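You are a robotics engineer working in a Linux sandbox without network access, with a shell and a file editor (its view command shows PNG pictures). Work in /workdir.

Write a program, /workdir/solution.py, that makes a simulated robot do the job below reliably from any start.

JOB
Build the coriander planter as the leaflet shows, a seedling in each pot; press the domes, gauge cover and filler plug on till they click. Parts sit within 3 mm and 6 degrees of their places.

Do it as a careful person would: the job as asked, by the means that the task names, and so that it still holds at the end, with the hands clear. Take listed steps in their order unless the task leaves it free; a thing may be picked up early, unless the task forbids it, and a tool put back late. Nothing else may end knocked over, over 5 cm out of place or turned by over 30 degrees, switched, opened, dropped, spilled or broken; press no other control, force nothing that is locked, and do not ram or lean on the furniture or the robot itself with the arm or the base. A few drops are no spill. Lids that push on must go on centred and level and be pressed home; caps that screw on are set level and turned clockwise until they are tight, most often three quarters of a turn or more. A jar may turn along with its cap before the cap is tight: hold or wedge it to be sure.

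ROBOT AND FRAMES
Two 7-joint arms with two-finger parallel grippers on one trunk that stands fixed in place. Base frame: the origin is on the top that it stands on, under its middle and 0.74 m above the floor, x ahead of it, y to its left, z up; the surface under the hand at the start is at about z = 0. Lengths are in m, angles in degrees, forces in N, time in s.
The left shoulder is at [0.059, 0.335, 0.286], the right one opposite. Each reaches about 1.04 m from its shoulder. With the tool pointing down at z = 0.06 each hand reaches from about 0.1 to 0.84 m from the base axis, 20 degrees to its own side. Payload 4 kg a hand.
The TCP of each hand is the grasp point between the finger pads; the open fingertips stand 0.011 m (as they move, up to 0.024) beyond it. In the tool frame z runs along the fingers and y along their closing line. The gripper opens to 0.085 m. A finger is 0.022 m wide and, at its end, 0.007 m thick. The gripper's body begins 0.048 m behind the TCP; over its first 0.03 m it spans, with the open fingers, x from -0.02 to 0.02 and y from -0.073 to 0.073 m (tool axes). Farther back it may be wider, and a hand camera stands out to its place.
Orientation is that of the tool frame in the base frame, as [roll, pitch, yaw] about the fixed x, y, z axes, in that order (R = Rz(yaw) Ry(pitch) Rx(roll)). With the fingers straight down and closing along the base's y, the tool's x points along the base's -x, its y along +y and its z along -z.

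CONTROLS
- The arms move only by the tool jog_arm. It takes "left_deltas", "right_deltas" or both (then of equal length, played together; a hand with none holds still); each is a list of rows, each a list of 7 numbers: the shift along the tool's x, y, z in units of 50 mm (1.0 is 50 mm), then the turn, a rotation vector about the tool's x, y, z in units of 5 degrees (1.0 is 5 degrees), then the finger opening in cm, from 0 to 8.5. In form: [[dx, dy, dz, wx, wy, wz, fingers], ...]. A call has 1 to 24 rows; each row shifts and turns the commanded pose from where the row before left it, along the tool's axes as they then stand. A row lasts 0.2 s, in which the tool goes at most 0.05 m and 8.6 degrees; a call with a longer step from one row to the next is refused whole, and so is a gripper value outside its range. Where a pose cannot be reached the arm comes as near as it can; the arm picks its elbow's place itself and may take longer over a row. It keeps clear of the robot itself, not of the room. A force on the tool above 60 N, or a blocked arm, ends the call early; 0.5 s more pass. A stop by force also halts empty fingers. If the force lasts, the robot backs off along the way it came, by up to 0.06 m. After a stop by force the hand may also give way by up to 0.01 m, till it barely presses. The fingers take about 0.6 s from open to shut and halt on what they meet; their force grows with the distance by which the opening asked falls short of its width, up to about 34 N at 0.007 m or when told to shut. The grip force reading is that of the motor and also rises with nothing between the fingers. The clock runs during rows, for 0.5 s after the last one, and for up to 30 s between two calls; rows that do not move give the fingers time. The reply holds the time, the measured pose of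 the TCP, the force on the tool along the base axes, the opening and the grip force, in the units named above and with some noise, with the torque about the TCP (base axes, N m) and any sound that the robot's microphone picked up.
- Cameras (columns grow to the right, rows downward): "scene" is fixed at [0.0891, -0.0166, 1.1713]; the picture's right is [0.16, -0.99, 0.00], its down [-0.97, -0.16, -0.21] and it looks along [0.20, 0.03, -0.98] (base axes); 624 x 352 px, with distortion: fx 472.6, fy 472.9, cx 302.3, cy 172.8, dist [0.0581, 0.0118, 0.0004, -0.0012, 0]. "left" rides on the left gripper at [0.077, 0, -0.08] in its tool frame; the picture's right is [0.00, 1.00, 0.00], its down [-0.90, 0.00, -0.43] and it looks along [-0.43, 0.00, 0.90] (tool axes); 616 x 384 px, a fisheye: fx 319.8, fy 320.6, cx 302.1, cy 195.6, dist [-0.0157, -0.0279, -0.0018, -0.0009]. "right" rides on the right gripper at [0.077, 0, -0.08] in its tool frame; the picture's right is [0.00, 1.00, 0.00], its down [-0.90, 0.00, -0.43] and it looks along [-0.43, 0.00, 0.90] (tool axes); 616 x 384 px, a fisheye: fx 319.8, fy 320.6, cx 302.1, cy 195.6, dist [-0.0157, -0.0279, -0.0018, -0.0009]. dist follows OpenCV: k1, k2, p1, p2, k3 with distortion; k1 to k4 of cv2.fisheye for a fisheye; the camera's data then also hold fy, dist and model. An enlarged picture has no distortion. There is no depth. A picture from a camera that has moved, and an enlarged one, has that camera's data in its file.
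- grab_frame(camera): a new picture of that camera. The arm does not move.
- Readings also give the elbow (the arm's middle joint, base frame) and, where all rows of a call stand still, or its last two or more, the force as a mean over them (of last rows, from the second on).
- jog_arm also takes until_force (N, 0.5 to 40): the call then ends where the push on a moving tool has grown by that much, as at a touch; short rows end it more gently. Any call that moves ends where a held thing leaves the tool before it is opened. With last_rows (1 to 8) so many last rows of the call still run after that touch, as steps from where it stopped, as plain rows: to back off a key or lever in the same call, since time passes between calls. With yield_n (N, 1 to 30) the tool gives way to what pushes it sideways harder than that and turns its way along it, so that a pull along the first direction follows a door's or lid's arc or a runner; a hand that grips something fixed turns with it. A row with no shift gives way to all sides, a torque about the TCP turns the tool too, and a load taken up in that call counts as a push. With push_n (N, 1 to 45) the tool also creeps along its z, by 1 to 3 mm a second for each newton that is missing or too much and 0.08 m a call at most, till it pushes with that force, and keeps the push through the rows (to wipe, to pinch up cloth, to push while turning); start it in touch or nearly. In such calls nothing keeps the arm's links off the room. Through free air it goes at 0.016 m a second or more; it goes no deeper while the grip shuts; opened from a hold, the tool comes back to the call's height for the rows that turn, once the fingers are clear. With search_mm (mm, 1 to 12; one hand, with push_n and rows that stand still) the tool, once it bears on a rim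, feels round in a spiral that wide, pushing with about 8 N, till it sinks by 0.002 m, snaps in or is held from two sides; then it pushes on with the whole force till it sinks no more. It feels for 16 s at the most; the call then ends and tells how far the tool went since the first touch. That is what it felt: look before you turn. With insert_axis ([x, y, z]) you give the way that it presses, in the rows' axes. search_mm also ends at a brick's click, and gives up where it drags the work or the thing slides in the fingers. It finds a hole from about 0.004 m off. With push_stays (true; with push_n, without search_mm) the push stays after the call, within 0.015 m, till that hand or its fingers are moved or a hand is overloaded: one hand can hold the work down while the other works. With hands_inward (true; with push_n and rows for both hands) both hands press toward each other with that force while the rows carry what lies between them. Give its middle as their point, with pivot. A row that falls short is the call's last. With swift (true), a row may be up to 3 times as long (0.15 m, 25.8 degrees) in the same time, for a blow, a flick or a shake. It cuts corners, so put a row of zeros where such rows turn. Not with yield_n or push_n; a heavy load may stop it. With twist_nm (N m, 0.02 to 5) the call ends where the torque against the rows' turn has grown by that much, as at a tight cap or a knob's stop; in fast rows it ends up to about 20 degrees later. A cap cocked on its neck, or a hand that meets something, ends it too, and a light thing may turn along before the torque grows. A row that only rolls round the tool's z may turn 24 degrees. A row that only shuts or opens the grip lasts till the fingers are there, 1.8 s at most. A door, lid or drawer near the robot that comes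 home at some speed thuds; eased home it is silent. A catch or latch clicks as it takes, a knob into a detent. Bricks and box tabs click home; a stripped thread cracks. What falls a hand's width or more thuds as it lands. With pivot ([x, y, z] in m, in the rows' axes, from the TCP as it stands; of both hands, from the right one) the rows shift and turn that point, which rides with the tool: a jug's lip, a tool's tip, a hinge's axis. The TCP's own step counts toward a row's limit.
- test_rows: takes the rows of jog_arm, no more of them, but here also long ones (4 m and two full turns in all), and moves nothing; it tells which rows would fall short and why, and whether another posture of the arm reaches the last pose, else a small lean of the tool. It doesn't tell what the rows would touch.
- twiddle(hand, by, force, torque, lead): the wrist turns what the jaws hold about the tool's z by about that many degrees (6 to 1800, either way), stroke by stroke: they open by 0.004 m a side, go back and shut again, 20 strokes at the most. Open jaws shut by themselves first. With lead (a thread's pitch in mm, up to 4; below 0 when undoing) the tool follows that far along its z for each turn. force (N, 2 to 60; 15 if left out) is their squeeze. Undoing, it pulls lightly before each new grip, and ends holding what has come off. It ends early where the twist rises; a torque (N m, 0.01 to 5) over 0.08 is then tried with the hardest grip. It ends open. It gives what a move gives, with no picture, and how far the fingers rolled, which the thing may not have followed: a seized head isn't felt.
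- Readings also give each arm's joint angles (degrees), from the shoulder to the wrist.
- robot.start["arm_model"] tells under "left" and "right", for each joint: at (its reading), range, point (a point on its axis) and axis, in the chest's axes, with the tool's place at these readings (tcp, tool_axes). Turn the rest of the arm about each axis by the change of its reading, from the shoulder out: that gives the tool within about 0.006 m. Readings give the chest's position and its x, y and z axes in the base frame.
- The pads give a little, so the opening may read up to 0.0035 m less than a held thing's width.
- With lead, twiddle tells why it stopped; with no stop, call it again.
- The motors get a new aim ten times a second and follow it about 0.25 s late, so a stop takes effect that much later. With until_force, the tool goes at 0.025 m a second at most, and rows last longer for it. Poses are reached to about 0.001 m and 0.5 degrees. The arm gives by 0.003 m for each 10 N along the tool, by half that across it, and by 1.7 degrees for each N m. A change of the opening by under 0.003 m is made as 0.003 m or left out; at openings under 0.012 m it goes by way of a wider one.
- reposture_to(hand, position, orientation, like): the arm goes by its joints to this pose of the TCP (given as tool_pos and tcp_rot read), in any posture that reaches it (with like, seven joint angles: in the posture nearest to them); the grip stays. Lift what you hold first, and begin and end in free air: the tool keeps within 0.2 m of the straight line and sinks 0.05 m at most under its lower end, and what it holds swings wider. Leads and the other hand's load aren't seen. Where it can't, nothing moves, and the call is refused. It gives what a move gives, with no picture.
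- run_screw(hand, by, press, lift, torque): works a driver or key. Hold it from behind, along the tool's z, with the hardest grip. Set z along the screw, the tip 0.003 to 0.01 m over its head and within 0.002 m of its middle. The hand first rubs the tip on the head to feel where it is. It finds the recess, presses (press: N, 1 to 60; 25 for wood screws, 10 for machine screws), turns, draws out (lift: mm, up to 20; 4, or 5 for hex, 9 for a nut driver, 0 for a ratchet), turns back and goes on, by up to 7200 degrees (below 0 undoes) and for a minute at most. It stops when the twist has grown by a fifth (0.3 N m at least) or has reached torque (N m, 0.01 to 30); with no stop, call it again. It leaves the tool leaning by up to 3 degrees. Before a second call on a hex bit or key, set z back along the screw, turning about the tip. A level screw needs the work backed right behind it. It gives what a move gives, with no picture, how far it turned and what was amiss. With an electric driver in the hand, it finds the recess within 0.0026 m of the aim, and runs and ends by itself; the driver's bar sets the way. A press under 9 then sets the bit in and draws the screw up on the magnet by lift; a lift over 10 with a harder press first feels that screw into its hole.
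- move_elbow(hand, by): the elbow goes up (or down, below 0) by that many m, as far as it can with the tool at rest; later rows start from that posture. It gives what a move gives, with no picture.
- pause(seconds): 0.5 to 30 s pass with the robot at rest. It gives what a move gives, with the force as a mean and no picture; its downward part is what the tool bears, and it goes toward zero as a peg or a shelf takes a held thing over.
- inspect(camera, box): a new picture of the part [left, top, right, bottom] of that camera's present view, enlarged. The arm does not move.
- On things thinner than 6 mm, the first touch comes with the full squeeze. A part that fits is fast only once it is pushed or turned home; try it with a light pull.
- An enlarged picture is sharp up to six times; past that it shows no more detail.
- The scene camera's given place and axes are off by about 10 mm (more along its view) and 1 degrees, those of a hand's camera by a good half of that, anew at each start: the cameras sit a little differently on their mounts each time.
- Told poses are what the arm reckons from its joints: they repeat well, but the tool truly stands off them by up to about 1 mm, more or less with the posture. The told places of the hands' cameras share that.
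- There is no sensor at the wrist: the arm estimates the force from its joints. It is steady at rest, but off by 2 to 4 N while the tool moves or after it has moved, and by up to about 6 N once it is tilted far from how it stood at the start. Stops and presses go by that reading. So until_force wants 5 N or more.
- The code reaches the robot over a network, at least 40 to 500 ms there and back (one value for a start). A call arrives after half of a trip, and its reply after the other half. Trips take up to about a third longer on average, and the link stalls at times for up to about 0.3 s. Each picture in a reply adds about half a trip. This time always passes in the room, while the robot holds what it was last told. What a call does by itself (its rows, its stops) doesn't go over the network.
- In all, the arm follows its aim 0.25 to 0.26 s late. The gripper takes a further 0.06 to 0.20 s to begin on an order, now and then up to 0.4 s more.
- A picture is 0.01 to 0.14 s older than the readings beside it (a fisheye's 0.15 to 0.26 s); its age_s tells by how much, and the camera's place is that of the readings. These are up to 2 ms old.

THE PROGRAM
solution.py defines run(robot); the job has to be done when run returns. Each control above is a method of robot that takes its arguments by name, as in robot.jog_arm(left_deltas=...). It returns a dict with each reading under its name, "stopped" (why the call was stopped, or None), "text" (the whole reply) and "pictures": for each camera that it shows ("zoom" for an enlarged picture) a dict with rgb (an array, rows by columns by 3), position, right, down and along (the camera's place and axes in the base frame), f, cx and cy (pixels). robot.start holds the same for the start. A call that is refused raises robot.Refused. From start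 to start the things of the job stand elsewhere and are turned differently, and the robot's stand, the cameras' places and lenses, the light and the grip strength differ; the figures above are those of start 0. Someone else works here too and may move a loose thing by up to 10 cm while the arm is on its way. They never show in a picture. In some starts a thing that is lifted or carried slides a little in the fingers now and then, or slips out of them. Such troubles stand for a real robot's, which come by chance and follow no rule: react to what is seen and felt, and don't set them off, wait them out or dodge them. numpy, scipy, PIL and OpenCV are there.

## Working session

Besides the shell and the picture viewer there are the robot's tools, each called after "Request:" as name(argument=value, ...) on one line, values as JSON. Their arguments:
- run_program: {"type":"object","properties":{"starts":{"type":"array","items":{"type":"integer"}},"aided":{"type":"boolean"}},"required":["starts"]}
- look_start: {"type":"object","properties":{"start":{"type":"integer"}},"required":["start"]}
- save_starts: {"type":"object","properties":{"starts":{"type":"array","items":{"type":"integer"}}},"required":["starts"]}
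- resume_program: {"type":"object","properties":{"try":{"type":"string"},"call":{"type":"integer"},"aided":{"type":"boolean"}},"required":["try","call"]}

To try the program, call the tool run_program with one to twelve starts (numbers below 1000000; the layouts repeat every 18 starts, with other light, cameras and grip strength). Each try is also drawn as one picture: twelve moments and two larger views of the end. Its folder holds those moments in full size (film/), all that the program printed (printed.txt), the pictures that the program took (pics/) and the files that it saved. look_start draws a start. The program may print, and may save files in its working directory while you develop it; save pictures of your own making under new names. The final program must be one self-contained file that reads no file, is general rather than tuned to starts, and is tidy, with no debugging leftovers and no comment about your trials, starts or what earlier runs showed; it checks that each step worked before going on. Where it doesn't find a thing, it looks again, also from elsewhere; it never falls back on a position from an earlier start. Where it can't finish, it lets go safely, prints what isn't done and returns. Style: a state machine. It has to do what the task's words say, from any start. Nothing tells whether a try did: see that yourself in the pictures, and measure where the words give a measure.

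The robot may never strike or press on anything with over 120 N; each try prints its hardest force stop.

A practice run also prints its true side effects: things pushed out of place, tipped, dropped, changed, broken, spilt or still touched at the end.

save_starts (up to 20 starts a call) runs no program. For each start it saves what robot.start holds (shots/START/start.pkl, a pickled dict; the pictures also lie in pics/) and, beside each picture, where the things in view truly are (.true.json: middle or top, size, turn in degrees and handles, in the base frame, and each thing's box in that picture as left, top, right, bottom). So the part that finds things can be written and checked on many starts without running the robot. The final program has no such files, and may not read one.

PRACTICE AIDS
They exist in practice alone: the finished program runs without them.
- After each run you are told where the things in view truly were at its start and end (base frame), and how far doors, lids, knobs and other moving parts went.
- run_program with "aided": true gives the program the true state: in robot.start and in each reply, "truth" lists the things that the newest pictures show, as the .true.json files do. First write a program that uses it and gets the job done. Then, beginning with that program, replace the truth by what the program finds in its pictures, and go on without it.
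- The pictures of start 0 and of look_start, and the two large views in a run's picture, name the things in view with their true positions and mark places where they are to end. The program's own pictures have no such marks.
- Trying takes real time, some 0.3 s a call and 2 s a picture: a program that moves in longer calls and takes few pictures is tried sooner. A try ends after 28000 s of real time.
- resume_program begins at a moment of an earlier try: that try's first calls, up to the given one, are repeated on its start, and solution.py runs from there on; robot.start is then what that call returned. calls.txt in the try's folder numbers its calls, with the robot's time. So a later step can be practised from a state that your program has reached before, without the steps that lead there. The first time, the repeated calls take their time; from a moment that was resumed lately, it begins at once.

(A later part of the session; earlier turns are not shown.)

```bash
cd /workdir && cat src/e_vision.py
```

```text
# ---------------------------------------------------------------- seeing

# For each colour: weights of log red, green and blue, scaled so that a clear edge against the surroundings makes a step of 1.
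CUES = {"orange": (2.5, -2, -0.5), "red": (1.5, -1.5, 0), "green": (-1.2, 2.4, -1.2), "blue": (0, -2.4, 2.4), "teal": (-2, 1, 1),
        "brown": (2.5, -3, -0.5), "black": (-0.7, -0.7, -0.7), "white": (0.8, 0.8, 0.8), "milky": (1, -2, 7), "grey": (5, -8, 3), "": (0, 0, 0)}


def camera_pose(picture):
    axes = np.stack([picture["right"], picture["down"], picture["along"]], 1)
    return Pose(np.array(picture["position"], float), Rotation.from_matrix(axes).as_matrix())


def sample(image, uv):
    return cv2.remap(image, np.ascontiguousarray(uv, np.float32), None, cv2.INTER_LINEAR)


class View:
    """An enlarged picture of a hand's camera, with the solids that stood in its way."""

    def __init__(self, picture, arm, blockers):
        self.arm, self.blockers = arm, blockers
        self.told, self.f = camera_pose(picture), picture["f"]
        self.centre = np.array([picture["cx"], picture["cy"]], np.float32)
        self.image = cv2.GaussianBlur(picture["rgb"].astype(np.float32), (0, 0), 0.8) + 10
        self.size = np.array(self.image.shape[1::-1])

    @property
    def camera(self):
        return self.told.nudged(self.arm.correction)

    def pixels(self, local):
        return local[..., :2] * (self.f / np.maximum(local[..., 2:], 0.01)) + self.centre

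    def project(self, points):
        return self.pixels(self.camera.local(points))

    def frames(self, points, border=0):
        uv = self.project(points)
        return ((uv > border) & (uv < self.size - 1 - border)).all(-1)

    def normals(self, points, tangents):
        along = unit(self.project(points + tangents * MM) - self.project(points))
        return np.stack([along[:, 1], -along[:, 0]], 1)

    def free_ground(self, solids, height=0.035, step=8):
        """A mask of where the picture shows the level plane at that height."""
        camera = self.camera
        uv = np.stack(np.meshgrid(*[(np.arange(n // step) + 0.5) * step for n in self.size]), -1)
        rays = np.dstack([(uv - self.centre) / self.f, np.ones(uv.shape[:2])]) @ camera.R.T
        ground = camera.p + rays * ((height - camera.p[2]) / np.minimum(rays[..., 2:], -0.05))
        free = ~hidden(self.blockers + solids, ground.reshape(-1, 3), camera.p).reshape(uv.shape[:2])
        return cv2.resize(np.float32(free), tuple(self.size))

    def cue(self, colour, blur):
        return cv2.GaussianBlur(np.log(self.image) @ np.float32(CUES[colour]), (0, 0), blur)

    def stands_out(self, colour, free, layers, reach):
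        """Which points of a grid lie, in any of its layers, within reach of a small patch of the colour."""
        scale = self.f / self.camera.p[2]
        patches = cv2.morphologyEx(self.cue(colour, 0.003 * scale), cv2.MORPH_TOPHAT, np.ones((int(0.08 * scale),) * 2))
        patches = cv2.dilate(patches * free, np.ones((int(2 * reach * scale),) * 2))
        return np.max([sample(patches, self.project(layer)) for layer in layers], 0) > 0.6

    def slopes(self, colour, blur, free):
        """Where the colour's cue falls off, each edge as a vector no longer than 1; and where the view is free."""
        slope = np.dstack(np.gradient(self.cue(colour, blur))[::-1]) * np.float32(-2.5 * blur)
        slope /= np.sqrt((slope ** 2).sum(-1, keepdims=True) + 0.3)
        return np.dstack([slope * free[..., None], free])


def outline(kind, eye, count):
    """About so many points of the outline that an eye sees, their tangents and their pieces' numbers, in the kind's frame.

    Points with more of the same colour beside them get the number -1."""
    view = frame_about(unit(UP * kind.height / 2 - eye))

    def flat(points):
        seen = (points - eye) @ view
        return 1000 * seen[:, :2] / np.maximum(seen[:, 2:], 0.01)

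    loops = []
    for piece in kind.pieces:
        order = cv2.convexHull(np.float32(flat(piece.points)), returnPoints=False)[:, 0]
        loops.append(piece.points[np.append(order, order[0])[::-1 if piece.opening else 1]])
    runs = [np.append(0, np.cumsum(np.linalg.norm(np.diff(loop, axis=0), axis=1))) for loop in loops]
    spacing = sum(run[-1] for run in runs) / count
    found = []
    for i, (piece, loop, run) in enumerate(zip(kind.pieces, loops, runs)):
        n = int(max(run[-1] / spacing, count / 20, 4))
        at = (np.arange(n) + 0.5) * run[-1] / n
        j = np.searchsorted(run, at) - 1
        tangents = unit(loop[j + 1] - loop[j])
        points = loop[j] + tangents * (at - run[j])[:, None]
        number = np.full(n, i)
        for other, border in zip(kind.pieces, loops):
            if kind.round and other is not piece and other.colour == piece.colour != "":
                beside, border = flat(points + unit(np.cross(tangents, points - eye)) * MM), flat(border)
                a, b = np.diff(border, axis=0), beside[:, None] - border[:-1]
                number[(a[:, 0] * b[..., 1] > a[:, 1] * b[..., 0]).all(1)] = -1
        keep = piece.side * (np.cross(tangents, UP) * (eye - points)).sum(1) >= 0
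        found.append((points[keep], tangents[keep], number[keep]))
    points, tangents, pieces = map(np.concatenate, zip(*found))
    keep = ~hidden(kind.opaque, points, eye)
    return points[keep], tangents[keep], pieces[keep]


@dataclass
class Edges:
    """The edges that a view shows near a thing's outline."""
    view: View
    points: np.ndarray
    normals: np.ndarray
    found: np.ndarray
    offset: np.ndarray
    strength: np.ndarray
    colour: np.ndarray
    pieces: np.ndarray
    scale: float


def find_edges(view, thing, window, solids, count=120):
    """Looks across the thing's outline, this far to both sides, for the clearest edge."""
    eye = view.camera.p
    points, tangents, pieces = outline(thing.kind, thing.pose.local(eye), count)
    placed = thing.pose.apply(points)
    scale = view.f / np.linalg.norm(thing.middle - eye)
    reach = max(window * scale, 3.0)
    keep = view.frames(placed, reach / 2 + 3) & ~hidden(view.blockers + solids, placed + 1.5 * MM * unit(eye - placed), eye)
    if keep.sum() < 8:
        return None
    uv, normals = view.project(placed[keep]), view.normals(placed[keep], tangents[keep] @ thing.pose.R.T)
    step = max(reach / 14, 0.5)
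    across = np.arange(-int(reach / step) - 2, int(reach / step) + 3) * step
    lines = uv[:, None] + across[:, None] * normals[:, None]
    aside = normals[:, None, ::-1] * (1, -1) * np.clip(0.0007 * scale, 1.2, 2.5)
    values = np.mean([sample(view.image, np.clip(lines + k * aside, 0, view.size - 1)) for k in range(-2, 3)], 0)
    drop = (values[:, :-4] - values[:, 4:]) / values.mean(1, keepdims=True)
    cues = np.array([CUES[piece.colour] for piece in thing.kind.pieces] + [CUES[""]])[pieces[keep]]
    signed = (drop * cues[:, None]).sum(-1)
    plain = np.linalg.norm(drop, axis=-1)
    across = across[2:-2]
    merit = plain * (1 + np.tanh(4 * signed) * 0.6) * np.exp(-0.5 * (across / reach) ** 2)
    rows, best = np.arange(len(uv)), np.clip(merit.argmax(1), 1, len(across) - 2)
    a, b, c = (plain[rows, best + k] for k in (-1, 0, 1))
    offset = across[best] + step * np.clip(0.5 * (a - c) / np.minimum(a - 2 * b + c, -1e-6), -1, 1)
    colour = np.where(cues.any(1), signed[rows, best], np.nan)
    return Edges(view, points[keep], normals, uv + offset[:, None] * normals, offset, b, colour, pieces[keep], scale)


@dataclass
class Guess:
    """A thing's pose, with how far it may be off: three shifts (mm) and three turns (degrees) along a frame's axes."""
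    thing: Thing
    frame: Pose
    spread: tuple

    def moved(self, step):
        return self.frame.nudged(step) @ self.frame.inverse() @ self.thing.pose


def refine(guesses, views, windows, solids=(), calibrating=None):
    """Moves the guesses onto the edges in the views, through ever narrower windows (mm); may also correct an arm's camera."""
    spread = np.array([guess.spread for guess in guesses] + [(8, 8, 8, 1, 1, 1)] * bool(calibrating)) * np.repeat([MM, np.pi / 180], 3)
    free, x = np.flatnonzero(spread), np.zeros(spread.shape)
    if calibrating:
        x[-1] = calibrating.correction

    def misses(x):
        poses = [guess.moved(step) for guess, step in zip(guesses, x)]
        cameras = {view: view.told.nudged(x[-1]) for view in views} if calibrating else fixed
        return np.concatenate([((e.view.pixels(cameras[e.view].local(poses[i].apply(e.points))) - e.found) * e.normals).sum(1) for i, e in seen])

    fixed = {view: view.camera for view in views}
    for window in windows:
        seen = [(i, find_edges(view, Thing(guess.thing.kind, guess.moved(x[i])), window * MM, list(solids)))
                for i, guess in enumerate(guesses) for view in views]
        seen = [(i, e) for i, e in seen if e]
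        if not seen:
            break
        width = np.concatenate([np.full(len(e.offset), max(window * MM * e.scale / 5, 0.6)) for _, e in seen])
        trust = np.concatenate([np.minimum(e.strength / 0.08, 1) ** 2 for _, e in seen]) / width ** 2 / 8
        miss = misses(x)
        J = np.stack([misses(x + 1e-5 * (np.arange(x.size) == k).reshape(x.shape)) - miss for k in free], 1) / 1e-5
        prior, change = 1 / spread.flat[free] ** 2, np.zeros(len(free))
        for soft in (4, 2, 1, 1, 1):
            weight = trust / (1 + ((miss + J @ change) / (width * soft)) ** 2) ** 2
            change = -np.linalg.solve((J.T * weight) @ J + np.diag(prior), (J.T * weight) @ miss + prior * x.flat[free])
        x.flat[free] += change
        if calibrating:
            calibrating.correction = x[-1].copy()
    return [replace(guess.thing, pose=guess.moved(step)) for guess, step in zip(guesses, x)]


def support(thing, views, solids=()):
    """The share of the thing's outline that the views show, colour by colour, and how many views' worth of it lay open."""
    seen = [e for e in (find_edges(view, thing, 3 * MM, list(solids)) for view in views) if e]
    if not seen:
        return 0.0, 0.0
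    hits = np.concatenate([(np.abs(e.offset) < max(0.7 * MM * e.scale, 1.2)) * np.clip(e.strength / 0.03 - 0.5, 0, 1)
                           * np.where(np.isnan(e.colour), 1, np.clip(0.25 + e.colour * 4, 0, 1)) for e in seen])
    pieces = np.concatenate([e.pieces for e in seen])
    colours = np.array([piece.colour for piece in thing.kind.pieces])[pieces[pieces >= 0]]
    groups = [hits[pieces >= 0][colours == colour] for colour in set(colours)]
    weights = [min(len(group), 25 * len(seen)) for group in groups]
    return sum(w * group.mean() for w, group in zip(weights, groups)) / (sum(weights) + 2), len(hits) / 100


def search(kind, views, spots, step, groups, count):
    """For each group of bearings the likeliest poses of a kind over a grid of spots; views come with their masks of free ground."""
    bearings = sum(groups, [])
    colours = np.array([piece.colour for piece in kind.pieces] + [""])
    likely = np.full(spots.shape[:2], not kind.round)
    for view, free in views if kind.round else []:
        layers = [spots + UP * min(kind.height * 0.8, 0.09), spots + UP * 0.015]
        likely |= view.stands_out(colours[colours != ""][-1], free, layers, 0.026 if kind in (COVER, FLOAT) else 0.008)
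    likely &= spots[..., 2] >= 0
    cells = np.argwhere(likely)
    tiles = cells // 20 @ (1000, 1)
    total, seen = np.zeros((2, len(cells), len(bearings)), np.float32)
    for view, free in views:
        camera = view.camera
        slopes = {colour: view.slopes(colour, 0.55 * step * view.f / camera.p[2], free) for colour in set(colours) - {""}}
        shown = view.frames(spots[likely], -30)
        for tile in np.unique(tiles[shown]):
            chosen = np.flatnonzero(shown & (tiles == tile))
            places = spots[tuple(cells[chosen].T)]
            middle, local = places.mean(0), np.float32(camera.local(places))
            outlines = [rough_outline(posed(kind, middle + UP * height, R), camera.p) for R, height in bearings]
            points, tangents, pieces = map(np.concatenate, zip(*outlines))
            owners = np.repeat(np.eye(len(bearings), dtype=np.float32), [len(one[0]) for one in outlines], 0)
            for colour, image in slopes.items():
                own = colours[pieces] == colour
                if own.any():
                    normals = np.float32(view.normals(points[own], tangents[own]))
                    values = sample(image, view.pixels(local[:, None] + np.float32((points[own] - middle) @ camera.R)))
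                    total[chosen] += (values[..., 0] * normals[:, 0] + values[..., 1] * normals[:, 1]) @ owners[own]
                    seen[chosen] += values[..., 2] @ owners[own]
    found = []
    scores = np.split(total / (np.maximum(seen, 40) + 10), np.cumsum([len(group) for group in groups]), 1)
    for group, score in zip(groups, scores):
        best = np.zeros(likely.shape, np.float32)
        best[likely] = score.max(1)
        peaks = np.flatnonzero(((best >= cv2.dilate(best, np.ones((7, 7)))) & (best > 0.2))[likely])
        peaks = peaks[np.argsort(-best[likely][peaks])][:count]
        found += [posed(kind, spots[tuple(cells[i])] + UP * group[k][1], group[k][0]) for i, k in zip(peaks, score[peaks].argmax(1))]
    return found


def grid(low, high, step, ground):
    spots = np.stack(np.meshgrid(*[np.arange(a, b, step) for a, b in zip(low[:2], high[:2])], [0.0], indexing="ij"), -1)[:, :, 0]
    spots[..., 2] = ground(spots)
    return spots


def posed(kind, middle, R):
    return Thing(kind, Pose(middle - R[:, 2] * kind.height / 2, R))


@lru_cache(maxsize=None)
def stock_outline(kind, slope, remove, round_about):
    eye = turn(UP, round_about) @ turn(EY, slope) @ UP * 1.3 ** remove + UP * kind.height / 2
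    return outline(kind, eye, 120 if not kind.round else 48 + 16 * (len(kind.pieces) - 1))


def rough_outline(thing, eye):
    """The outline in the base frame, taken from a stock of outlines for similar views."""
    kind, pose = thing.kind, thing.pose
    x, y, z = pose.local(eye) - UP * kind.height / 2
    slope, about = np.degrees(np.arctan2(np.hypot(x, y), z)), np.degrees(np.arctan2(y, x))
    remove = round(np.log(np.sqrt(x * x + y * y + z * z)) / np.log(1.3))
    if kind.round:
        pose, about = Pose(pose.p, pose.R @ turn(UP, about)), 0
    points, tangents, pieces = stock_outline(kind, round(slope / 6) * 6, remove, round(about / 30) * 30)
    return pose.apply(points), tangents @ pose.R.T, pieces
```

```bash
cd /workdir && cat src/e_x_find.py
```

```text
# ---------------------------------------------------------------- finding things

LIKELY, SURE = 0.41, 0.62
CLEAR = {TANK: 0.3, DECK: 0.5}


def bearings_of(kind):
    """The ways in which a part may rest: standing, and lying."""
    pitch, height = LYING[kind]
    return [[(np.eye(3), kind.height / 2)] + [(turn(EY, 180), kind.height / 2)] * (kind in FLAT_TOPPED),
            [(turn(UP, a) @ turn(EY, pitch), height) for a in range(0, 180 if kind is WICK else 360, 15)]]


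def is_lying(thing):
    return bool(abs(thing.pose.axis[2]) < 0.8)


def resting(thing, ground):
    """The part set down on the ground under it, as a guess."""
    kind, axis = thing.kind, thing.pose.axis
    if thing.perched:
        return Guess(thing, thing.pose, (3, 3, 5, 6, 6, 0))
    if not kind.round:
        return Guess(thing, thing.pose, (20, 20, 0.7, 0.2, 0.2, 5))
    if is_lying(thing):
        skin, spread = thing.pose.apply(kind.skin), (20, 20, 3, 0, 8, 30)
        over = (skin[:, 2] - ground(skin)).min() + (kind is not WICK) * MM
    else:
        thing, spread = posed(kind, thing.middle, np.eye(3) if axis[2] > 0 else turn(EY, 180)), (20, 20, 0.7, 0.3, 0.3, 0)
        over = thing.middle[2] - kind.height / 2 - ground(thing.middle[None])[0]
    thing = Thing(kind, thing.pose.shifted(-UP * over))
    return Guess(thing, Pose(thing.middle, turn(UP, heading_of(axis))), spread)


def fit_resting(thing, views, ground, solids):
    """The part fitted to the views, with the belief that they give."""
    views = [view for view in views if view.frames(thing.middle, -20)]
    solids = near(solids, thing.middle, 0.15)
    for windows in ((8, 5), (3, 2, 1.5)):
        thing, = refine([resting(thing, ground)], views, windows, solids)
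    share, amount = support(thing, views, solids)
    usual = thing.pose.axis[2] > (0.8 if thing.kind is PLUG else -0.8)
    return replace(thing, belief=share * min(1.0, 0.4 + amount) * (1.0 if usual else 0.85))


def variants(guess):
    """The pose, and those that look much like it."""
    flip = turn(UP, 180) if is_lying(guess) else turn(EY, 180)
    others = [flip @ guess.pose.R] * (guess.kind in FLAT_TOPPED) + [np.eye(3)] * (guess.kind is PLUG and is_lying(guess))
    return [guess] + [posed(guess.kind, guess.middle, R) for R in others]


def near(solids, point, distance):
    return [solid for solid in solids if solid.distance(point[None])[0] < distance]


def overlap(thing, solids):
    """Whether the part would reach well into any of the solids."""
    core = thing.middle + (thing.pose.apply(thing.kind.skin) - thing.middle) * 0.5
    return clearance(solids, np.c_[core, np.zeros(len(core))]) < 0


def in_plain_view(thing, views, solids):
    points = thing.points()
    return any((view.frames(points, 5) & ~hidden(view.blockers + solids, points + 0.02 * unit(view.camera.p - points), view.camera.p)).mean() > 0.85
               for view in views)


def take_stock(scene, views, low, high, aimed_at=()):
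    """Brings the list of loose parts up to date between two corners, from views of that area."""
    doubted = [part for part in scene.loose if part.kind.round and ((part.middle[:2] > low) & (part.middle[:2] < high)).all()
               and (part in aimed_at or in_plain_view(part, views, scene.standing([part])))]
    found = [fit_resting(one, views, scene.ground, scene.solids([part])) for part in doubted for one in variants(part)]
    scene.loose = [part for part in scene.loose if part not in doubted]
    solids, taken = scene.solids(), scene.standing(holders=False)
    masked = [(view, view.free_ground(taken)) for view in views]
    spots = grid(low, high, 0.005, scene.ground)
    spots[clearance(taken, np.dstack([spots + 0.014 * UP, np.full(spots.shape[:2], 0.005)])[:, :, None]) < 0, 2] = -1
    for kind in LYING:
        if scene.wanted(kind):
            guesses = search(kind, masked, spots, 0.005, bearings_of(kind), min(scene.wanted(kind), len(views)) + 2)
            found += [fit_resting(one, views, scene.ground, solids) for guess in guesses for one in variants(guess)]
    for part in found:
        part.belief -= 0.12 * sum(other.kind is part.kind and np.linalg.norm(other.middle - part.middle) < 0.015 for other in scene.mirages)
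    for part in sorted(found, key=lambda part: -part.belief):
        missing = sum(other.kind is part.kind for other in scene.loose) < scene.wanted(part.kind)
        barred = [bounds(scene.seats[0].part)] * (part.kind is not WICK)
        if part.belief > (LIKELY if missing else SURE) and (part.perched or not overlap(part, taken + barred)):
            scene.loose.append(part)
            taken = taken + part.solids()


def find_perched(seat, views, scene):
    """The part that has stopped part way in the seat, or None."""
    leans = [np.eye(3)] + [turn(heading(towards), 15) for towards in range(0, 360, 60)]
    guesses = [Thing(seat.kind, seat.pose(above) @ Pose(np.zeros(3), lean), perched=True)
               for above in np.arange(0, seat.entry + 4, 8) for lean in leans]
    best = max((fit_resting(guess, views, scene.ground, scene.standing()) for guess in guesses), key=lambda fit: fit.belief)
    return best if best.belief > LIKELY + 0.05 else None


def is_planted(pot, view):
    """Whether the view shows something in the pot's mouth, which is much darker than its rim when empty."""
    mouth, rim = (pot.pose.apply(points) for points in (np.vstack([circle(0, 0, 58, r, 12) for r in (4, 8, 12)]), circle(0, 0, 51, 21.5)))
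    shown = view.frames(mouth, 3) & ~hidden(view.blockers, mouth, view.camera.p)
    inside, around = (np.median(sample(view.image, view.project(points)[None]).max(-1)) for points in (mouth, rim))
    return shown.mean() > 0.8 and inside > 0.72 * around


def find_fixture(kind, views, middle, reach, height, solids=(), yaws=range(0, 360, 6)):
    """The board, the tank or the deck, roughly, from a search round a point."""
    masked = [(view, view.free_ground(list(solids))) for view in views]
    bearings = [(turn(UP, yaw), kind.height / 2) for yaw in yaws]
    found = search(kind, masked, grid(middle[:2] - reach, middle[:2] + reach, 0.01, lambda spots: height), 0.01, [bearings], 1)
    if not found:
        raise Setback(f"the {kind.name} is not in view")
    return found[0]


def level_guess(thing, spread=20):
    return Guess(thing, thing.pose, (spread, spread, 0.05, 0.03, 0.03, spread / 4))


def right_way_round(thing, views, solids=()):
    """The tank or the deck fitted to the views, as it is or end for end about its own middle or that of its stations."""
    ways = [Pose(np.zeros(3), np.eye(3))] + [Pose(2 * about * MM * EX, turn(UP, 180)) for about in (0, np.mean(STATIONS))]
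    fits = [refine([level_guess(Thing(thing.kind, thing.pose @ way))], views, (20, 12, 7, 4, 2, 1.5), solids)[0] for way in ways]
    for fit in fits:
        fit.belief = support(fit, views, solids)[0]
    return max(fits, key=lambda fit: fit.belief)


def find_again(thing, views, solids, strictness=1.0):
    """The tank or the deck fitted to the views, also if it has been moved."""
    fit = right_way_round(thing, views, solids)
    if fit.belief < CLEAR[thing.kind] * strictness:
        fit = right_way_round(find_fixture(thing.kind, views, thing.middle, 0.14, thing.pose.p[2], solids), views, solids)
    if fit.belief < CLEAR[thing.kind] * strictness:
        raise Setback(f"the {thing.kind.name} is not seen clearly")
    return fit


def calibrate(arm, views, fixtures):
    """Finds how the hand's camera sits, and the fixtures' poses with it."""
    for windows in ((20, 12, 7, 4, 2), (12, 7, 4, 2, 1.5), (4, 2, 1.5, 1.5)):
        fixtures = refine([level_guess(fixture) for fixture in fixtures], views, windows, calibrating=arm)
        fixtures = [right_way_round(fixture, views) for fixture in fixtures]
    if any(fixture.belief < CLEAR[fixture.kind] for fixture in fixtures):
        arm.correction = np.zeros(6)
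        raise Setback("the tank and the deck are not seen clearly")
    return fixtures


def bounds(thing):
    """A box round the whole of a thing."""
    points = np.vstack([piece.points for piece in thing.kind.pieces])
    return box(*np.stack([points.min(0), points.max(0)], 1) / MM).moved(thing.pose)


def find_board(views, fixtures):
    """The board under the tank and the deck."""
    solids = [bounds(fixture).grown(0.012) for fixture in fixtures]
    board = find_fixture(BOARD, views, np.mean([fixture.middle for fixture in fixtures], 0), 0.11, 0, solids, range(-6, 7, 2))
    return refine([level_guess(board)], views, (15, 8, 4, 2), solids)[0]


def find_leaflet(views, board):
    """The leaflet, which leans on its stand beyond the board."""
    leaflet = find_fixture(LEAFLET, views, board.pose.apply(0.2 * EX), 0.15, 0, yaws=range(-12, 13, 3))
    return refine([level_guess(leaflet)], views, (15, 8, 4, 2))[0]
```

```bash
cd /workdir && cat src/f_arm.py
```

```text
# ---------------------------------------------------------------- moving an arm

OPEN = 0.085
JOINT_MARGIN = 10
TRANSIT_ROOMS = (0.025, 0.009)
GIVE = 0.0003
PAD = 0.011
LINK, ELBOW = 0.055, 0.085
# How a part may have moved in the fingers, by itself or when pushed: across and along them (mm), and round their closing line (degrees).
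SLIDES = [(x, z, 0) for x in (0, 2.5, -2.5) for z in (0, 4, 7, 10, 14)] + [(x, 6, pitch) for x in (0, 5, -5) for pitch in (0, 10, -10)]
SHOVES = [(0, -z, pitch) for z in range(0, 26, 4) for pitch in (0, 6, -6, 12, -12)]


def swing(a, b, way=0):
    """Poses on a straight line from a to b that turn about the vertical the short way, or else the long way."""
    D = b.R @ a.R.T
    twist = np.degrees(np.arctan2(D[1, 0] - D[0, 1], D[0, 0] + D[1, 1]))
    twist -= 360 * np.sign(twist) * way
    w = to_rotvec(a.R.T @ turn(UP, -twist) @ b.R)
    n = int(max(1, np.ceil(np.linalg.norm(b.p - a.p) / 0.045), np.ceil(np.hypot(twist, np.degrees(np.linalg.norm(w))) / 7.5)))
    return [Pose(a.p + (b.p - a.p) * t, turn(UP, twist * t) @ a.R @ from_rotvec(w * t)) for t in np.arange(1, n + 1) / n]


def raised(pose, height):
    return pose.shifted(UP * max(0.0, height - pose.p[2]))


def backed_off(tool, by):
    return tool.shifted(-by * tool.axis)


def stacked(poses):
    return np.array([pose.p for pose in poses]), np.array([pose.R for pose in poses])


@dataclass
class Route:
    """A way through free air: tool poses to jog along, then postures to go through, then poses again."""
    leave: list
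    postures: list
    arrive: list


class Arm:
    def __init__(self, robot, hand, scene):
        self.robot, self.hand, self.scene = robot, hand, scene
        self.chain = Chain(robot.start, hand)
        self.side = np.sign(self.chain.shoulder[1])
        self.other = None
        self.load = self.hold = None
        self.opening, self.clicked, self.shunned = OPEN, False, []
        self.read(robot.start)
        self.lens = robot.start["pictures"][hand]
        self.mount = self.pose.inverse() @ camera_pose(self.lens)
        self.correction = np.zeros(6)
        foot = self.chain.shoulder * (1, 1, 0)
        self.column = [rod(foot, foot + 0.22 * UP, 0.047), rod(foot + 0.2 * UP, foot + 0.34 * UP, 0.066)]
        self.guard = [solid.grown(by) for solid, by in zip(self.column, (0.0125, 0.005))]

    def read(self, reply):
        self.reply = reply
        self.q = np.array(reply[self.hand + "_joint angles"])
        self.pose = Pose(np.array(reply[self.hand + "_tool_pos"]),
                         Rotation.from_euler("xyz", reply[self.hand + "_tcp_rot"], degrees=True).as_matrix())
        self.gap = reply[self.hand + "_finger_gap"]
        self.force = np.array(reply[self.hand + "_contact_force"])
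        self.clicked |= any(word in str(reply.get("heard")) for word in ("snap", "click"))

    # What the arm takes up.

    def link_balls(self, q):
        points = self.chain.forward(q)[3]
        t = np.linspace(0, 1, 8)[:, None]
        line = [points[..., i, None, :] * (1 - t) + points[..., j, None, :] * t for i, j in ((1, 3), (3, 5), (5, 6))]
        centres = np.concatenate([line[0][..., 2:, :], line[1], line[2][..., 1:5, :]], -2)
        radii = np.where(np.arange(centres.shape[-2]) == 5, ELBOW, LINK)
        return np.concatenate([centres, np.broadcast_to(radii[:, None], centres.shape[:-1] + (1,))], -1)

    def tool_balls(self, opening=None):
        balls = hand_balls(self.gap if opening is None or self.load else opening)
        return np.vstack([balls, carried(self.load.kind.balls, self.load.pose.p, self.load.pose.R)]) if self.load else balls

    def links(self):
        points = self.chain.forward(self.q)[3]
        return self.column + [rod(points[i], points[j], LINK).grown(0.002) for i, j in ((1, 3), (3, 5), (5, 6))]

    def body(self):
        return self.links() + [solid.moved(self.pose) for solid in (peg(0, 0, (-150, 25), 75), peg(60, 0, (-180, -70), 50))]

    def obstacles(self):
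        return self.scene.solids() + self.other.body() + self.other.guard

    def room(self, q, balls, solids):
        """Least room round the hand and the links, in each of the postures."""
        p, R = self.chain.forward(q)[:2]
        return np.minimum(clearance(solids + self.guard, carried(balls, p, R)), clearance(solids, self.link_balls(q)))

    # Planning.

    def effort(self, p, R):
        """How awkward each of the poses is to take from the present posture; infinite where out of reach."""
        q = self.chain.postures(p, R, np.arange(-60, 61, 20.0))
        margin, travel = self.chain.margin(q), np.abs(q - self.q)
        elbow = self.chain.forward(np.nan_to_num(q))[3][..., 3, :]
        room = clearance(self.scene.walls(), np.insert(elbow, 3, ELBOW, -1)[..., None, :])
        cost = (travel.max(-1) + travel.sum(-1) / 4) / 200 + np.maximum(30 - margin, 0) / 15 + np.maximum(0.55 - elbow[..., 2], 0) * 5
        cost += np.maximum(20 - np.abs(q[..., 5]), 0) / 20 + (0.05 - room) * 15
        return np.where((margin > JOINT_MARGIN - 3) & (room > 0), cost, np.inf).min(-1)

    def reaches_down(self, points):
        """Whether the hand can work at each of the points with its fingers straight down."""
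        points = np.reshape(points, (-1, 3))
        R = np.broadcast_to(tool_down(180), (len(points), 3, 3))
        return np.all([self.chain.margin(self.chain.postures(points + UP * up, R, np.zeros(1))).max(-1) > JOINT_MARGIN + 1
                       for up in (0, 0.03, 0.1)], 0)

    def traces(self, q, poses):
        """The postures along the poses, or None where the arm would come near a limit or drop its elbow."""
        path, good = self.chain.follow(q, poses)
        least = min(JOINT_MARGIN, self.chain.margin(q) - 0.5)
        fine = good and self.chain.margin(path).min() > least and self.chain.margin(path[-1]) > JOINT_MARGIN
        return path if fine else None

    def can_go_on(self, q, stops, solids):
        """Whether the arm can follow straight lines through the stops with its links clear."""
        poses = [pose for a, b in zip(stops, stops[1:]) for pose in between(a, b, 0.03, 6)]
        path = self.traces(q, poses or stops)
        return path is not None and clearance(solids, self.link_balls(path)).min() > 0.012

    def elbow_droop(self, q):
        """How far the elbow is swivelled from its highest place, in degrees."""
        shoulder, elbow, wrist = self.chain.forward(q)[3][[1, 3, 5]]
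        line = unit(wrist - shoulder)
        return angle_between(np.cross(line, elbow - shoulder), np.cross(line, UP))

    def route(self, stops, opening, by_joints, room):
        """A clear way to the first of the stops, from where the others can be reached; None if there is none."""
        solids, balls, goal = self.obstacles(), self.tool_balls(opening), stops[0]
        end = clearance(solids + self.guard, carried(balls, goal.p, goal.R))
        needed = min(room, end - 0.002, self.room(self.q, balls, solids) - 0.002)
        find = self.joint_route if by_joints else self.jog_route
        return find(stops, solids, lambda path: self.room(path, balls, solids).min() > needed)

    def jog_route(self, stops, solids, is_clear):
        goal = stops[0]
        for height, detour in ((0, False), (0.16, False), (0.23, False), (0.32, False), (0.32, True)):
            a, b = raised(self.pose, height), raised(goal, height)
            for way in (0, 1):
                across = swing(a, b, way)
                if detour:
                    half = across[len(across) // 2]
                    via = Pose(np.array([0.38, np.clip(half.p[1], -0.3, 0.3), height]), half.R)
                    across = swing(a, via) + swing(via, b)
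                poses = (swing(self.pose, a) if a.p[2] > self.pose.p[2] else []) + across + (swing(b, goal) if b.p[2] > goal.p[2] else [])
                path = self.traces(self.q, poses)
                if path is not None and self.elbow_droop(path[-1]) < 40 and is_clear(path) and self.can_go_on(path[-1], stops, solids):
                    return Route(poses, [], [])
        return None

    def joint_route(self, stops, solids, is_clear):
        goal = stops[0]
        for lift, height in ((0.25, 0.25), (0.36, 0.36), (0.16, 0.16), (0, 0.25), (0.25, 0)):
            leave, top = swing(self.pose, raised(self.pose, lift)), raised(goal, height)
            out, smooth = self.chain.follow(self.q, leave)
            if not smooth or self.chain.margin(out).min() < min(JOINT_MARGIN / 2, self.chain.margin(self.q) - 0.5):
                continue
            q = self.chain.postures(top.p[None], top.R[None])[0]
            q, miss = self.chain.settle(q[self.chain.margin(q) > JOINT_MARGIN], top.p, top.R, 6)
            q = q[miss < 0.001]
            cost = np.abs(q - out[-1]).max(-1) / 4 + [self.elbow_droop(one) for one in q] - np.minimum(self.chain.margin(q), 30)
            for end in q[np.argsort(cost)[:6]]:
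                arrive = swing(top, goal)
                down = self.traces(end, arrive)
                line = np.linspace(out[-1], end, int(np.abs(end - out[-1]).max() / 5) + 2)
                if down is not None and is_clear(np.vstack([out, line, down])) and self.can_go_on(down[-1], stops, solids):
                    return Route(leave, self.legs(line), arrive)
        return None

    def legs(self, line):
        """The fewest postures that cut a line of postures into legs on which the tool keeps near a straight line."""
        p = self.chain.forward(line)[0]
        for count in range(1, 6):
            cuts = np.linspace(0, len(line) - 1, count + 1).astype(int)
            if all(p[i:j + 1, 2].min() > min(p[i, 2], p[j, 2]) - 0.02
                   and np.linalg.norm(p[i:j + 1] - np.linspace(p[i], p[j], j + 1 - i), axis=1).max() < 0.15 for i, j in zip(cuts, cuts[1:])):
                break
        return list(line[cuts[1:]])

    def misgivings(self, tool):
        """A cost for going again where the arm has already failed."""
        return sum(2 for other in self.shunned if np.abs(tool.p - other.p).max() < 0.03 and apart(tool, other)[1] < 28)

    def costs(self, options, opening, solids):
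        """What each of the (cost, stops, tag) options costs in all; infinite where it is out of reach or among the solids."""
        stops = list(zip(*[stops for _, stops, _ in options]))
        costs = np.array([cost + self.misgivings(stops[0]) for cost, stops, _ in options], float)
        costs[clearance(solids + self.guard, carried(self.tool_balls(opening), *stacked(stops[0]))) < 0.003] = np.inf
        for poses in stops:
            costs[clearance(solids, carried(np.array([[0, 0, -self.chain.hand, LINK]]), *stacked(poses))) < 0.011] = np.inf
        return costs + np.max([self.effort(*stacked(poses)) for poses in stops], 0)

    def first_reachable(self, options, opening=None, tries=10):
        """The cheapest option to which there is a route, as (route, stops, tag); or None."""
        if not options:
            return None
        costs = self.costs(options, opening, self.obstacles())
        order = [i for i in np.argsort(costs) if np.isfinite(costs[i])]
        order = order[:tries // 2] + order[tries // 2::max(1, len(order) // tries)][:tries]
        ways = [(costs[i] + 1.5 * by_joints + 6 * (room < TRANSIT_ROOMS[0]), i, by_joints, room)
                for i in order for by_joints in (False, True) for room in TRANSIT_ROOMS]
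        for _, i, by_joints, room in sorted(ways):
            route = self.route(options[i][1], opening, by_joints, room)
            if route:
                return (route, *options[i][1:])
        return None

    # Moving.

    def rows(self, poses):
        rows, at = [], self.pose
        for pose in poses:
            step = at.inverse() @ pose
            rows.append([*map(float, step.p / 0.05), *map(float, np.degrees(to_rotvec(step.R)) / 5), round(self.opening * 100, 3)])
            at = pose
        return rows

    def play(self, rows, **options):
        """Plays the rows; True if they ran to their end."""
        for i in range(0, len(rows), 24):
            self.read(self.robot.jog_arm(**{self.hand + "_deltas": rows[i:i + 24]}, **options))
            self.check_load()
            if self.reply["stopped"]:
                return False
        return True

    def check_load(self):
        if self.load and self.gap < 0.6 * self.hold.width:
            self.load = None
            raise Setback(f"the {self.hand} hand lost its part")

    def jog(self, poses, **options):
        return self.play(self.rows(poses), **options)

    def still(self, count, **options):
        return self.play([[0, 0, 0, 0, 0, 0, round(self.opening * 100, 3)]] * count, **options)

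    def follow(self, poses):
        """Jogs along the poses, and makes up for a small miss at their end."""
        if not poses:
            return
        if self.jog(poses + poses[-1:]) and not self.is_at(poses[-1]) and np.linalg.norm(self.force) < 8:
            self.jog(between(self.pose, poses[-1], 0.01, 4))
        if self.reply["stopped"] or not self.is_at(poses[-1]):
            raise Setback(f"the {self.hand} arm stopped on its way ({self.reply['stopped'] or 'it fell short'})")

    def is_at(self, pose):
        distance, angle = apart(pose, self.pose)
        return distance < 0.005 and angle < 2.3

    def line(self, goal, step=0.03):
        self.follow(between(self.pose, goal, step, 7))

    def feel(self, goal, step, force):
        """Moves to the goal, unless it meets something first; True if it did not."""
        return self.jog(between(self.pose, goal, step, 3), until_force=force)

    def push(self, force, count, **options):
        """Pushes along the fingers for so many rows and eases off again."""
        self.still(count, push_n=force, **options)
        for _ in range(3):
            if -self.force @ self.pose.axis > 5:
                self.jog([self.pose.shifted(GIVE * (self.force @ self.pose.axis + 2) * self.pose.axis)])

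    def fingers(self, opening):
        self.opening = opening
        self.still(2)

    def would_reach(self, goal):
        """Whether the robot itself finds the straight line to the goal in reach."""
        rows = self.rows(between(self.pose, goal, 0.02, 7))
        return "fall short" not in self.robot.test_rows(**{self.hand + "_deltas": rows})["text"]

    def travel(self, route, opening=None):
        if opening is not None and not self.load:
            self.opening = opening
        self.follow(route.leave)
        for q in route.postures:
            self.take_posture(q)
        self.follow(route.arrive)

    def take_posture(self, q, halvings=3):
        """Goes by the joints to a posture; in shorter legs where the robot will not do it in one."""
        pose = self.chain.pose(q)
        angles = Rotation.from_matrix(pose.R).as_euler("xyz", degrees=True)
        try:
            self.read(self.robot.reposture_to(hand=self.hand, position=pose.p.tolist(), orientation=angles.tolist(), like=q.tolist()))
        except self.robot.Refused:
            if not halvings:
                raise Setback(f"the {self.hand} arm refused a change of posture")
            for part_way in ((self.q + q) / 2, q):
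                self.take_posture(part_way, halvings - 1)
        self.check_load()
        if np.abs(self.q - q).max() > 15:
            raise Setback(f"the {self.hand} arm took another posture than planned")

    def go_to_any(self, options, opening=None):
        """Travels to the best of the options and returns its stops and tag."""
        best = self.first_reachable(options, opening)
        if best is None:
            raise Setback(f"the {self.hand} arm finds no clear way")
        route, stops, tag = best
        self.shunned.append(stops[0])
        self.travel(route, opening)
        self.shunned.pop()
        return stops, tag

    def parking(self):
        out = turn(UP, 25 if self.side > 0 else -10)
        spot = self.chain.shoulder * (1, 1, 0) + out @ (0.5, 0, 0.74)
        return [(0, [Pose(spot, out @ turn(EY, -60) @ tool_down(yaw))], None) for yaw in range(60, 301, 30)]

    def park(self):
        """Lifts the hand out of the other arm's way."""
        if not any(self.is_at(stops[0]) for _, stops, _ in self.parking()):
            self.go_to_any(self.parking())

    # Holding a part.

    def take(self, part, hold):
        """Notes the part as held; a round one with its y along the fingers' closing line."""
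        pose = hold.tool.inverse() @ part.pose
        self.hold, self.load = hold, Thing(part.kind, Pose(pose.p, frame_about(pose.axis)) if part.kind.round else pose)

    def held(self):
        return Thing(self.load.kind, self.pose @ self.load.pose)

    def tool_for(self, goal):
        """The tool pose, nearest to the present one, that puts the held part at the goal."""
        held = self.held().pose
        return Pose(goal.p, righting(held.axis, goal.axis) @ held.R if self.load.kind.round else goal.R) @ self.load.pose.inverse()

    def measure_load(self, view, solids=(), slips=SLIDES):
        """Finds where the part sits in the fingers."""
        kind = self.load.kind
        pads = self.pose @ Pose(UP * (fingertip(self.gap) - PAD), np.eye(3))
        guess, fits = Guess(self.held(), pads, (3, 0.7, 2, 0.7, 4, 0.7)), []
        for x, z, pitch in slips:
            slipped = Thing(GRIPPED.get(kind, kind), guess.moved([x * MM, 0, z * MM, 0, np.radians(pitch), 0]))
            fits += refine([replace(guess, thing=slipped)], [view], (2.5, 1.5, 1, 0.8), solids)
            share, amount = support(fits[-1], [view], solids)
            fits[-1].belief = share * min(1.0, amount / 0.3)
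            if fits[0].belief > SURE:
                break
        fit = max(fits, key=lambda fit: fit.belief - min(0.14, np.dot(apart(fit.pose, guess.thing.pose), (25, 0.015))))
        if fit.belief > 0.3:
            self.load = Thing(kind, self.pose.inverse() @ fit.pose, fit.belief)

    def let_go(self, retreat):
        self.load = None
        self.fingers(min(OPEN, max(self.gap, self.hold.width - 0.002) + 0.011))
        self.line(backed_off(self.pose, retreat), 0.015)

    # Looking.

    def camera(self):
        return (self.pose @ self.mount).nudged(self.correction)

    def look_at(self, target, distance, leans=(0, 15, 30), without=(), unlike=()):
        """Takes a picture from where the target lies open, leaning as little as it can, and from another side than the given views."""
        options, solids = [], self.scene.standing(without) + self.other.body() + self.column
        around = target + 0.04 * heading(np.arange(0, 360, 45)) + 0.02 * UP
        for lean, towards in [(lean, towards) for lean in leans for towards in range(0, 360, 60 if lean else 360)]:
            back = turn(UP, towards) @ turn(EY, lean) @ UP
            R, eye = frame_about(-back), target + distance * back
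            cost = lean / 25 + 3 * hidden(solids, around, eye).mean()
            cost += sum(max(0, 28 - angle_between(back, view.camera.p - target)) / 5 for view in unlike)
            tools = [Pose(eye, R @ turn(UP, roll)) @ self.mount.inverse() for roll in range(0, 360, 20)]
            options += [(cost + max(0, angle_between(tool.axis, -UP) - 30) / 30, [tool], None) for tool in tools]
        self.go_to_any(options, OPEN)
        view = self.snap()
        view.blockers += self.held().solids() if self.load else []
        return view

    def snap(self, points=None):
        """An enlarged picture round the points, or of the whole middle of the view."""
        height, width = self.lens["rgb"].shape[:2]
        centre, half = np.array([width, height]) / 2, height / 2
        if points is not None:
            q = self.camera().local(points)
            off = np.arctan2(np.hypot(q[:, 0], q[:, 1]), q[:, 2])[:, None]
            uv = unit(q[:, :2]) * off * self.lens["f"] + (self.lens["cx"], self.lens["cy"])
            half = np.clip(np.ptp(uv, axis=0).max() / 2 + 12, 52, half)
            centre = np.clip((uv.min(0) + uv.max(0)) / 2, half, (width - half, height - half))
        reply = self.robot.inspect(camera=self.hand, box=[int(v) for v in (*(centre - half), *(centre + half))])
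        blockers = [solid.moved(self.pose).grown(0.002) for solid in finger_solids(self.gap)]
        return View(reply["pictures"]["zoom"], self, blockers + [solid.grown(0.008) for solid in self.links()[:3] + self.other.body()])
```

```bash
cd /workdir && cat src/g_grasp.py
```

```text
# ---------------------------------------------------------------- ways to hold a part

# In mm: the width and the fingertips' height for a hold from above; the width and the pads' height for a slanted one.
GRIPS = {WICK: (12, 21, 12, 24), FLOAT: (15, 82, 15, 85), PLUG: (29.4, 12, 29.4, 20), COVER: (29.3, 24, 29.5, 30),
         POT: (46.7, 41.2, 56, 37.6), SEEDLING: (35.4, 45, 35.4, 47), DOME: (53, 44, 53, 48)}
# The width and the pads' height for holds nearer the foot, where there is no room for the others.
LOW_GRIPS = {WICK: (12, 12), FLOAT: (15, 35), COVER: (29.8, 14), POT: (40, 13), SEEDLING: (31, 20), DOME: (53.2, 20)}
SLANTS = (180,) + tuple(side * slant for slant in (20, 35, 45, 55, 63, 90, 115, 135) for side in (1, -1))
STEEPEST = 64
REGRASP = 4


@dataclass
class Hold:
    """A tool pose that takes a part, the part's width there, and how far the fingers open for it."""
    tool: Pose
    width: float
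    cost: float
    opening: float = OPEN

    def is_from_above(self, part):
        return angle_between(self.tool.axis, -part.pose.axis) < 5


def hold_at(tip, R, width, cost):
    return Hold(Pose(tip - fingertip(width) * R[:, 2], R), width, cost)


def lifted(tool, part):
    return tool.shifted((0.09 if part.perched else 0.05) * UP)


def deck_holds(deck):
    """By the handle, or by the web between the middle holes."""
    ways = [((0, 45, 14), 0, 10, 0), ((np.mean(STATIONS[1:3]), 0, 3), 90, 21, 2), ((np.mean(STATIONS[2:]), 0, 3), 90, 21, 2.5)]
    return [hold_at(deck.pose.apply(np.array(tip) * MM), deck.pose.R @ tool_down(yaw + flip), width * MM, cost)
            for tip, yaw, width, cost in ways for flip in (0, 180)]


def can_stand(tool, width):
    """Whether a part can be stood on the table from this hold, given in the part's frame."""
    balls = carried(hand_balls(width + 0.011), tool.p, tool.R)
    return angle_between(tool.axis, -UP) < STEEPEST + 6 and (balls[:, 2] - balls[:, 3]).min() > 0.002


def holds(part, floor):
    """Ways to hold a part; the cost tells how far it then still is from being ready for its seat."""
    if not part.kind.round:
        return deck_holds(part)
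    top_width, tip_height, *side_grip = np.array(GRIPS[part.kind]) * MM
    axis = part.pose.axis
    frame = Pose(part.pose.p, turn(UP, heading_of(axis)) @ turn(EY, angle_between(axis, UP)))

    def bearings(slant, yaw=0):
        every = frame.R @ turn(UP, np.arange(0, 360, 15.0)) @ turn(EY, slant) @ tool_down(yaw)
        return [R for R in every if angle_between(R[:, 2], -UP) < STEEPEST and abs(R[2, 1]) < 0.6]

    def slanted(width, height, cost):
        found = [hold_at(frame.apply(height * UP) + PAD * R[:, 2], R, width,
                         cost + 2 * abs(R[2, 1]) + max(0, angle_between(R[:, 2], -UP) - 50, abs(slant) % 90 - 50) / 25)
                 for slant in SLANTS for R in bearings(slant)]
        return [replace(hold, cost=hold.cost + REGRASP * (1 if can_stand(frame.inverse() @ hold.tool, width) else 2))
                for hold in off_the_floor(found, part, floor)]

    sideways = slanted(*side_grip, 0) + (slanted(*np.array(LOW_GRIPS[part.kind]) * MM, 2) if is_lying(part) and part.kind in LOW_GRIPS else [])
    by_its_ends = [hold_at(part.middle + min(PAD, 0.028 - top_width / 2) * R[:, 2], R, part.kind.height, 2 * REGRASP + 1.5)
                   for R in bearings(90, 90) + bearings(90, 270) if is_lying(part) and part.kind in (WICK, *FLAT_TOPPED)]
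    return [hold_at(frame.apply(tip_height * UP), R, top_width, 0) for R in bearings(0)] + sideways + off_the_floor(by_its_ends, part, floor)


def off_the_floor(holds, part, floor):
    """Holds of one width, drawn back till the fingertips clear the floor; without those whose pads would then miss the part."""
    if not holds:
        return []
    axis, width = part.pose.axis, holds[0].width
    p, R = stacked([hold.tool for hold in holds])
    tips = np.vstack([balls[balls[:, 2] > -0.01] for balls in (hand_balls(width), hand_balls(min(OPEN, width + 0.016)))])
    back = -unit(R[..., 2] - np.outer(R[..., 2] @ axis, axis)) if is_lying(part) else np.tile(UP, (len(holds), 1))
    lifts = np.zeros((len(holds), 1))
    for _ in range(4):
        lifts[:, 0] += np.maximum(0.0017 - clearance(floor, carried(tips, p + lifts * back, R)), 0) / np.maximum(back[:, 2], 0.3)
    return [replace(hold, tool=hold.tool.shifted(lift * way)) for hold, lift, way in zip(holds, lifts, back)
            if lift < PAD * np.abs(way @ hold.tool.R[:, ::2]).sum() - 0.0035]


def hand_room(tools, width, opening, solids, floor, load=None):
    """For each tool pose, the least room round the hand on its way in and as it shuts; negative where the floor is in the way."""
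    p, R = stacked(tools)
    opened = hand_balls(opening)
    balls = np.vstack([hand_balls(width), opened] + [opened - (0, 0, back, 0) for back in (0.012, 0.03, 0.055)])
    balls = carried(balls, p, R)
    return np.where(clearance(floor, balls) > 0.0003, clearance(solids, balls), -1)


def clear_holds(part, solids, floor, least=0.0015):
    """The holds for which there is room, each with the fingers' opening that suits it best."""
    clear, every = [], holds(part, floor)
    for width in {hold.width for hold in every}:
        group = [hold for hold in every if hold.width == width]
        plays = np.minimum([0.008, 0.005, 0.003], (OPEN - width) / 2)
        rooms = np.array([hand_room([hold.tool for hold in group], width, width + 2 * play, solids, floor) for play in plays])
        margins = np.minimum(rooms, plays[:, None])
        for hold, margin, room in zip(group, margins.T, rooms.T):
            best = margin.argmax()
            if margin[best] > least:
                crowding = (0.008 - margin[best]) * 200 + max(0, 0.02 - room[best]) * 25
                clear.append(Hold(hold.tool, width, hold.cost + crowding, width + 2 * plays[best]))
    return clear


def free_spots(scene, radius, giver, takers, count=8):
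    """Level spots of that radius where one arm can leave a part for any of the takers, each with a cost."""
    low, high = scene.table_top()
    spots = grid(np.maximum(low + 0.1, (0.15, -1)), high - 0.1, 0.02, scene.ground).reshape(-1, 3)
    ring = spots[:, None] + radius * heading(np.arange(0, 360, 30))
    spots = spots[(np.ptp(scene.ground(ring), axis=1) < MM) & (spots[:, 2] < 0.014)]
    handy = {arm: arm.reaches_down(spots + 0.04 * UP) & (np.linalg.norm(spots - arm.chain.shoulder, axis=1) > 0.4) for arm in (giver, *takers)}
    balls = np.stack([np.c_[spots + UP * height, np.zeros(len(spots))] for height in (0.01, 0.04, 0.08)], 1)
    room = clearance(scene.standing(), balls, 0.09)
    way = np.linalg.norm(spots - (giver.pose.p + scene.carrier().pose.p) / 2, axis=1)
    cost = (0.09 - room) * 40 + way * 2 + 1.5 * ~handy[giver] + 0.5 * ~handy[takers[0]]
    cost[(room < max(radius, 0.035)) | ~np.any([handy[arm] for arm in takers], 0)] = np.inf
    chosen = []
    while len(chosen) < count and np.isfinite(cost.min()):
        chosen.append((spots[cost.argmin()], cost.min()))
        cost[np.linalg.norm(spots - chosen[-1][0], axis=1) < 0.06] = np.inf
    return chosen


def set_down_bearing(load, width):
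    """How a held part is best set down: its turn with the tool's yaw at zero, and the height of its middle."""
    kind, tool = load.kind, tool_down(0)
    axis = tool @ load.pose.axis
    pitch, height = LYING[kind]
    if can_stand(load.pose.inverse(), width):
        goal, height = UP, kind.height / 2
    elif angle_between(axis, UP) < pitch + STEEPEST:
        goal = turn(UP, heading_of(axis)) @ turn(EY, pitch) @ UP
    else:
        goal, height = -UP, kind.height / 2
    return righting(axis, goal) @ tool @ load.pose.R, height


def uprighting_tools(part):
    """Tool poses that take a lying part so that it can be stood up."""
    width, height = np.array(GRIPS[part.kind][2:]) * MM
    frame = turn(UP, heading_of(part.pose.axis)) @ turn(EY, LYING[part.kind][0] - 45)
    return [hold_at(part.pose.apply(height * UP), frame @ tool_down(yaw), width, 0).tool for yaw in (0, 180)]
```

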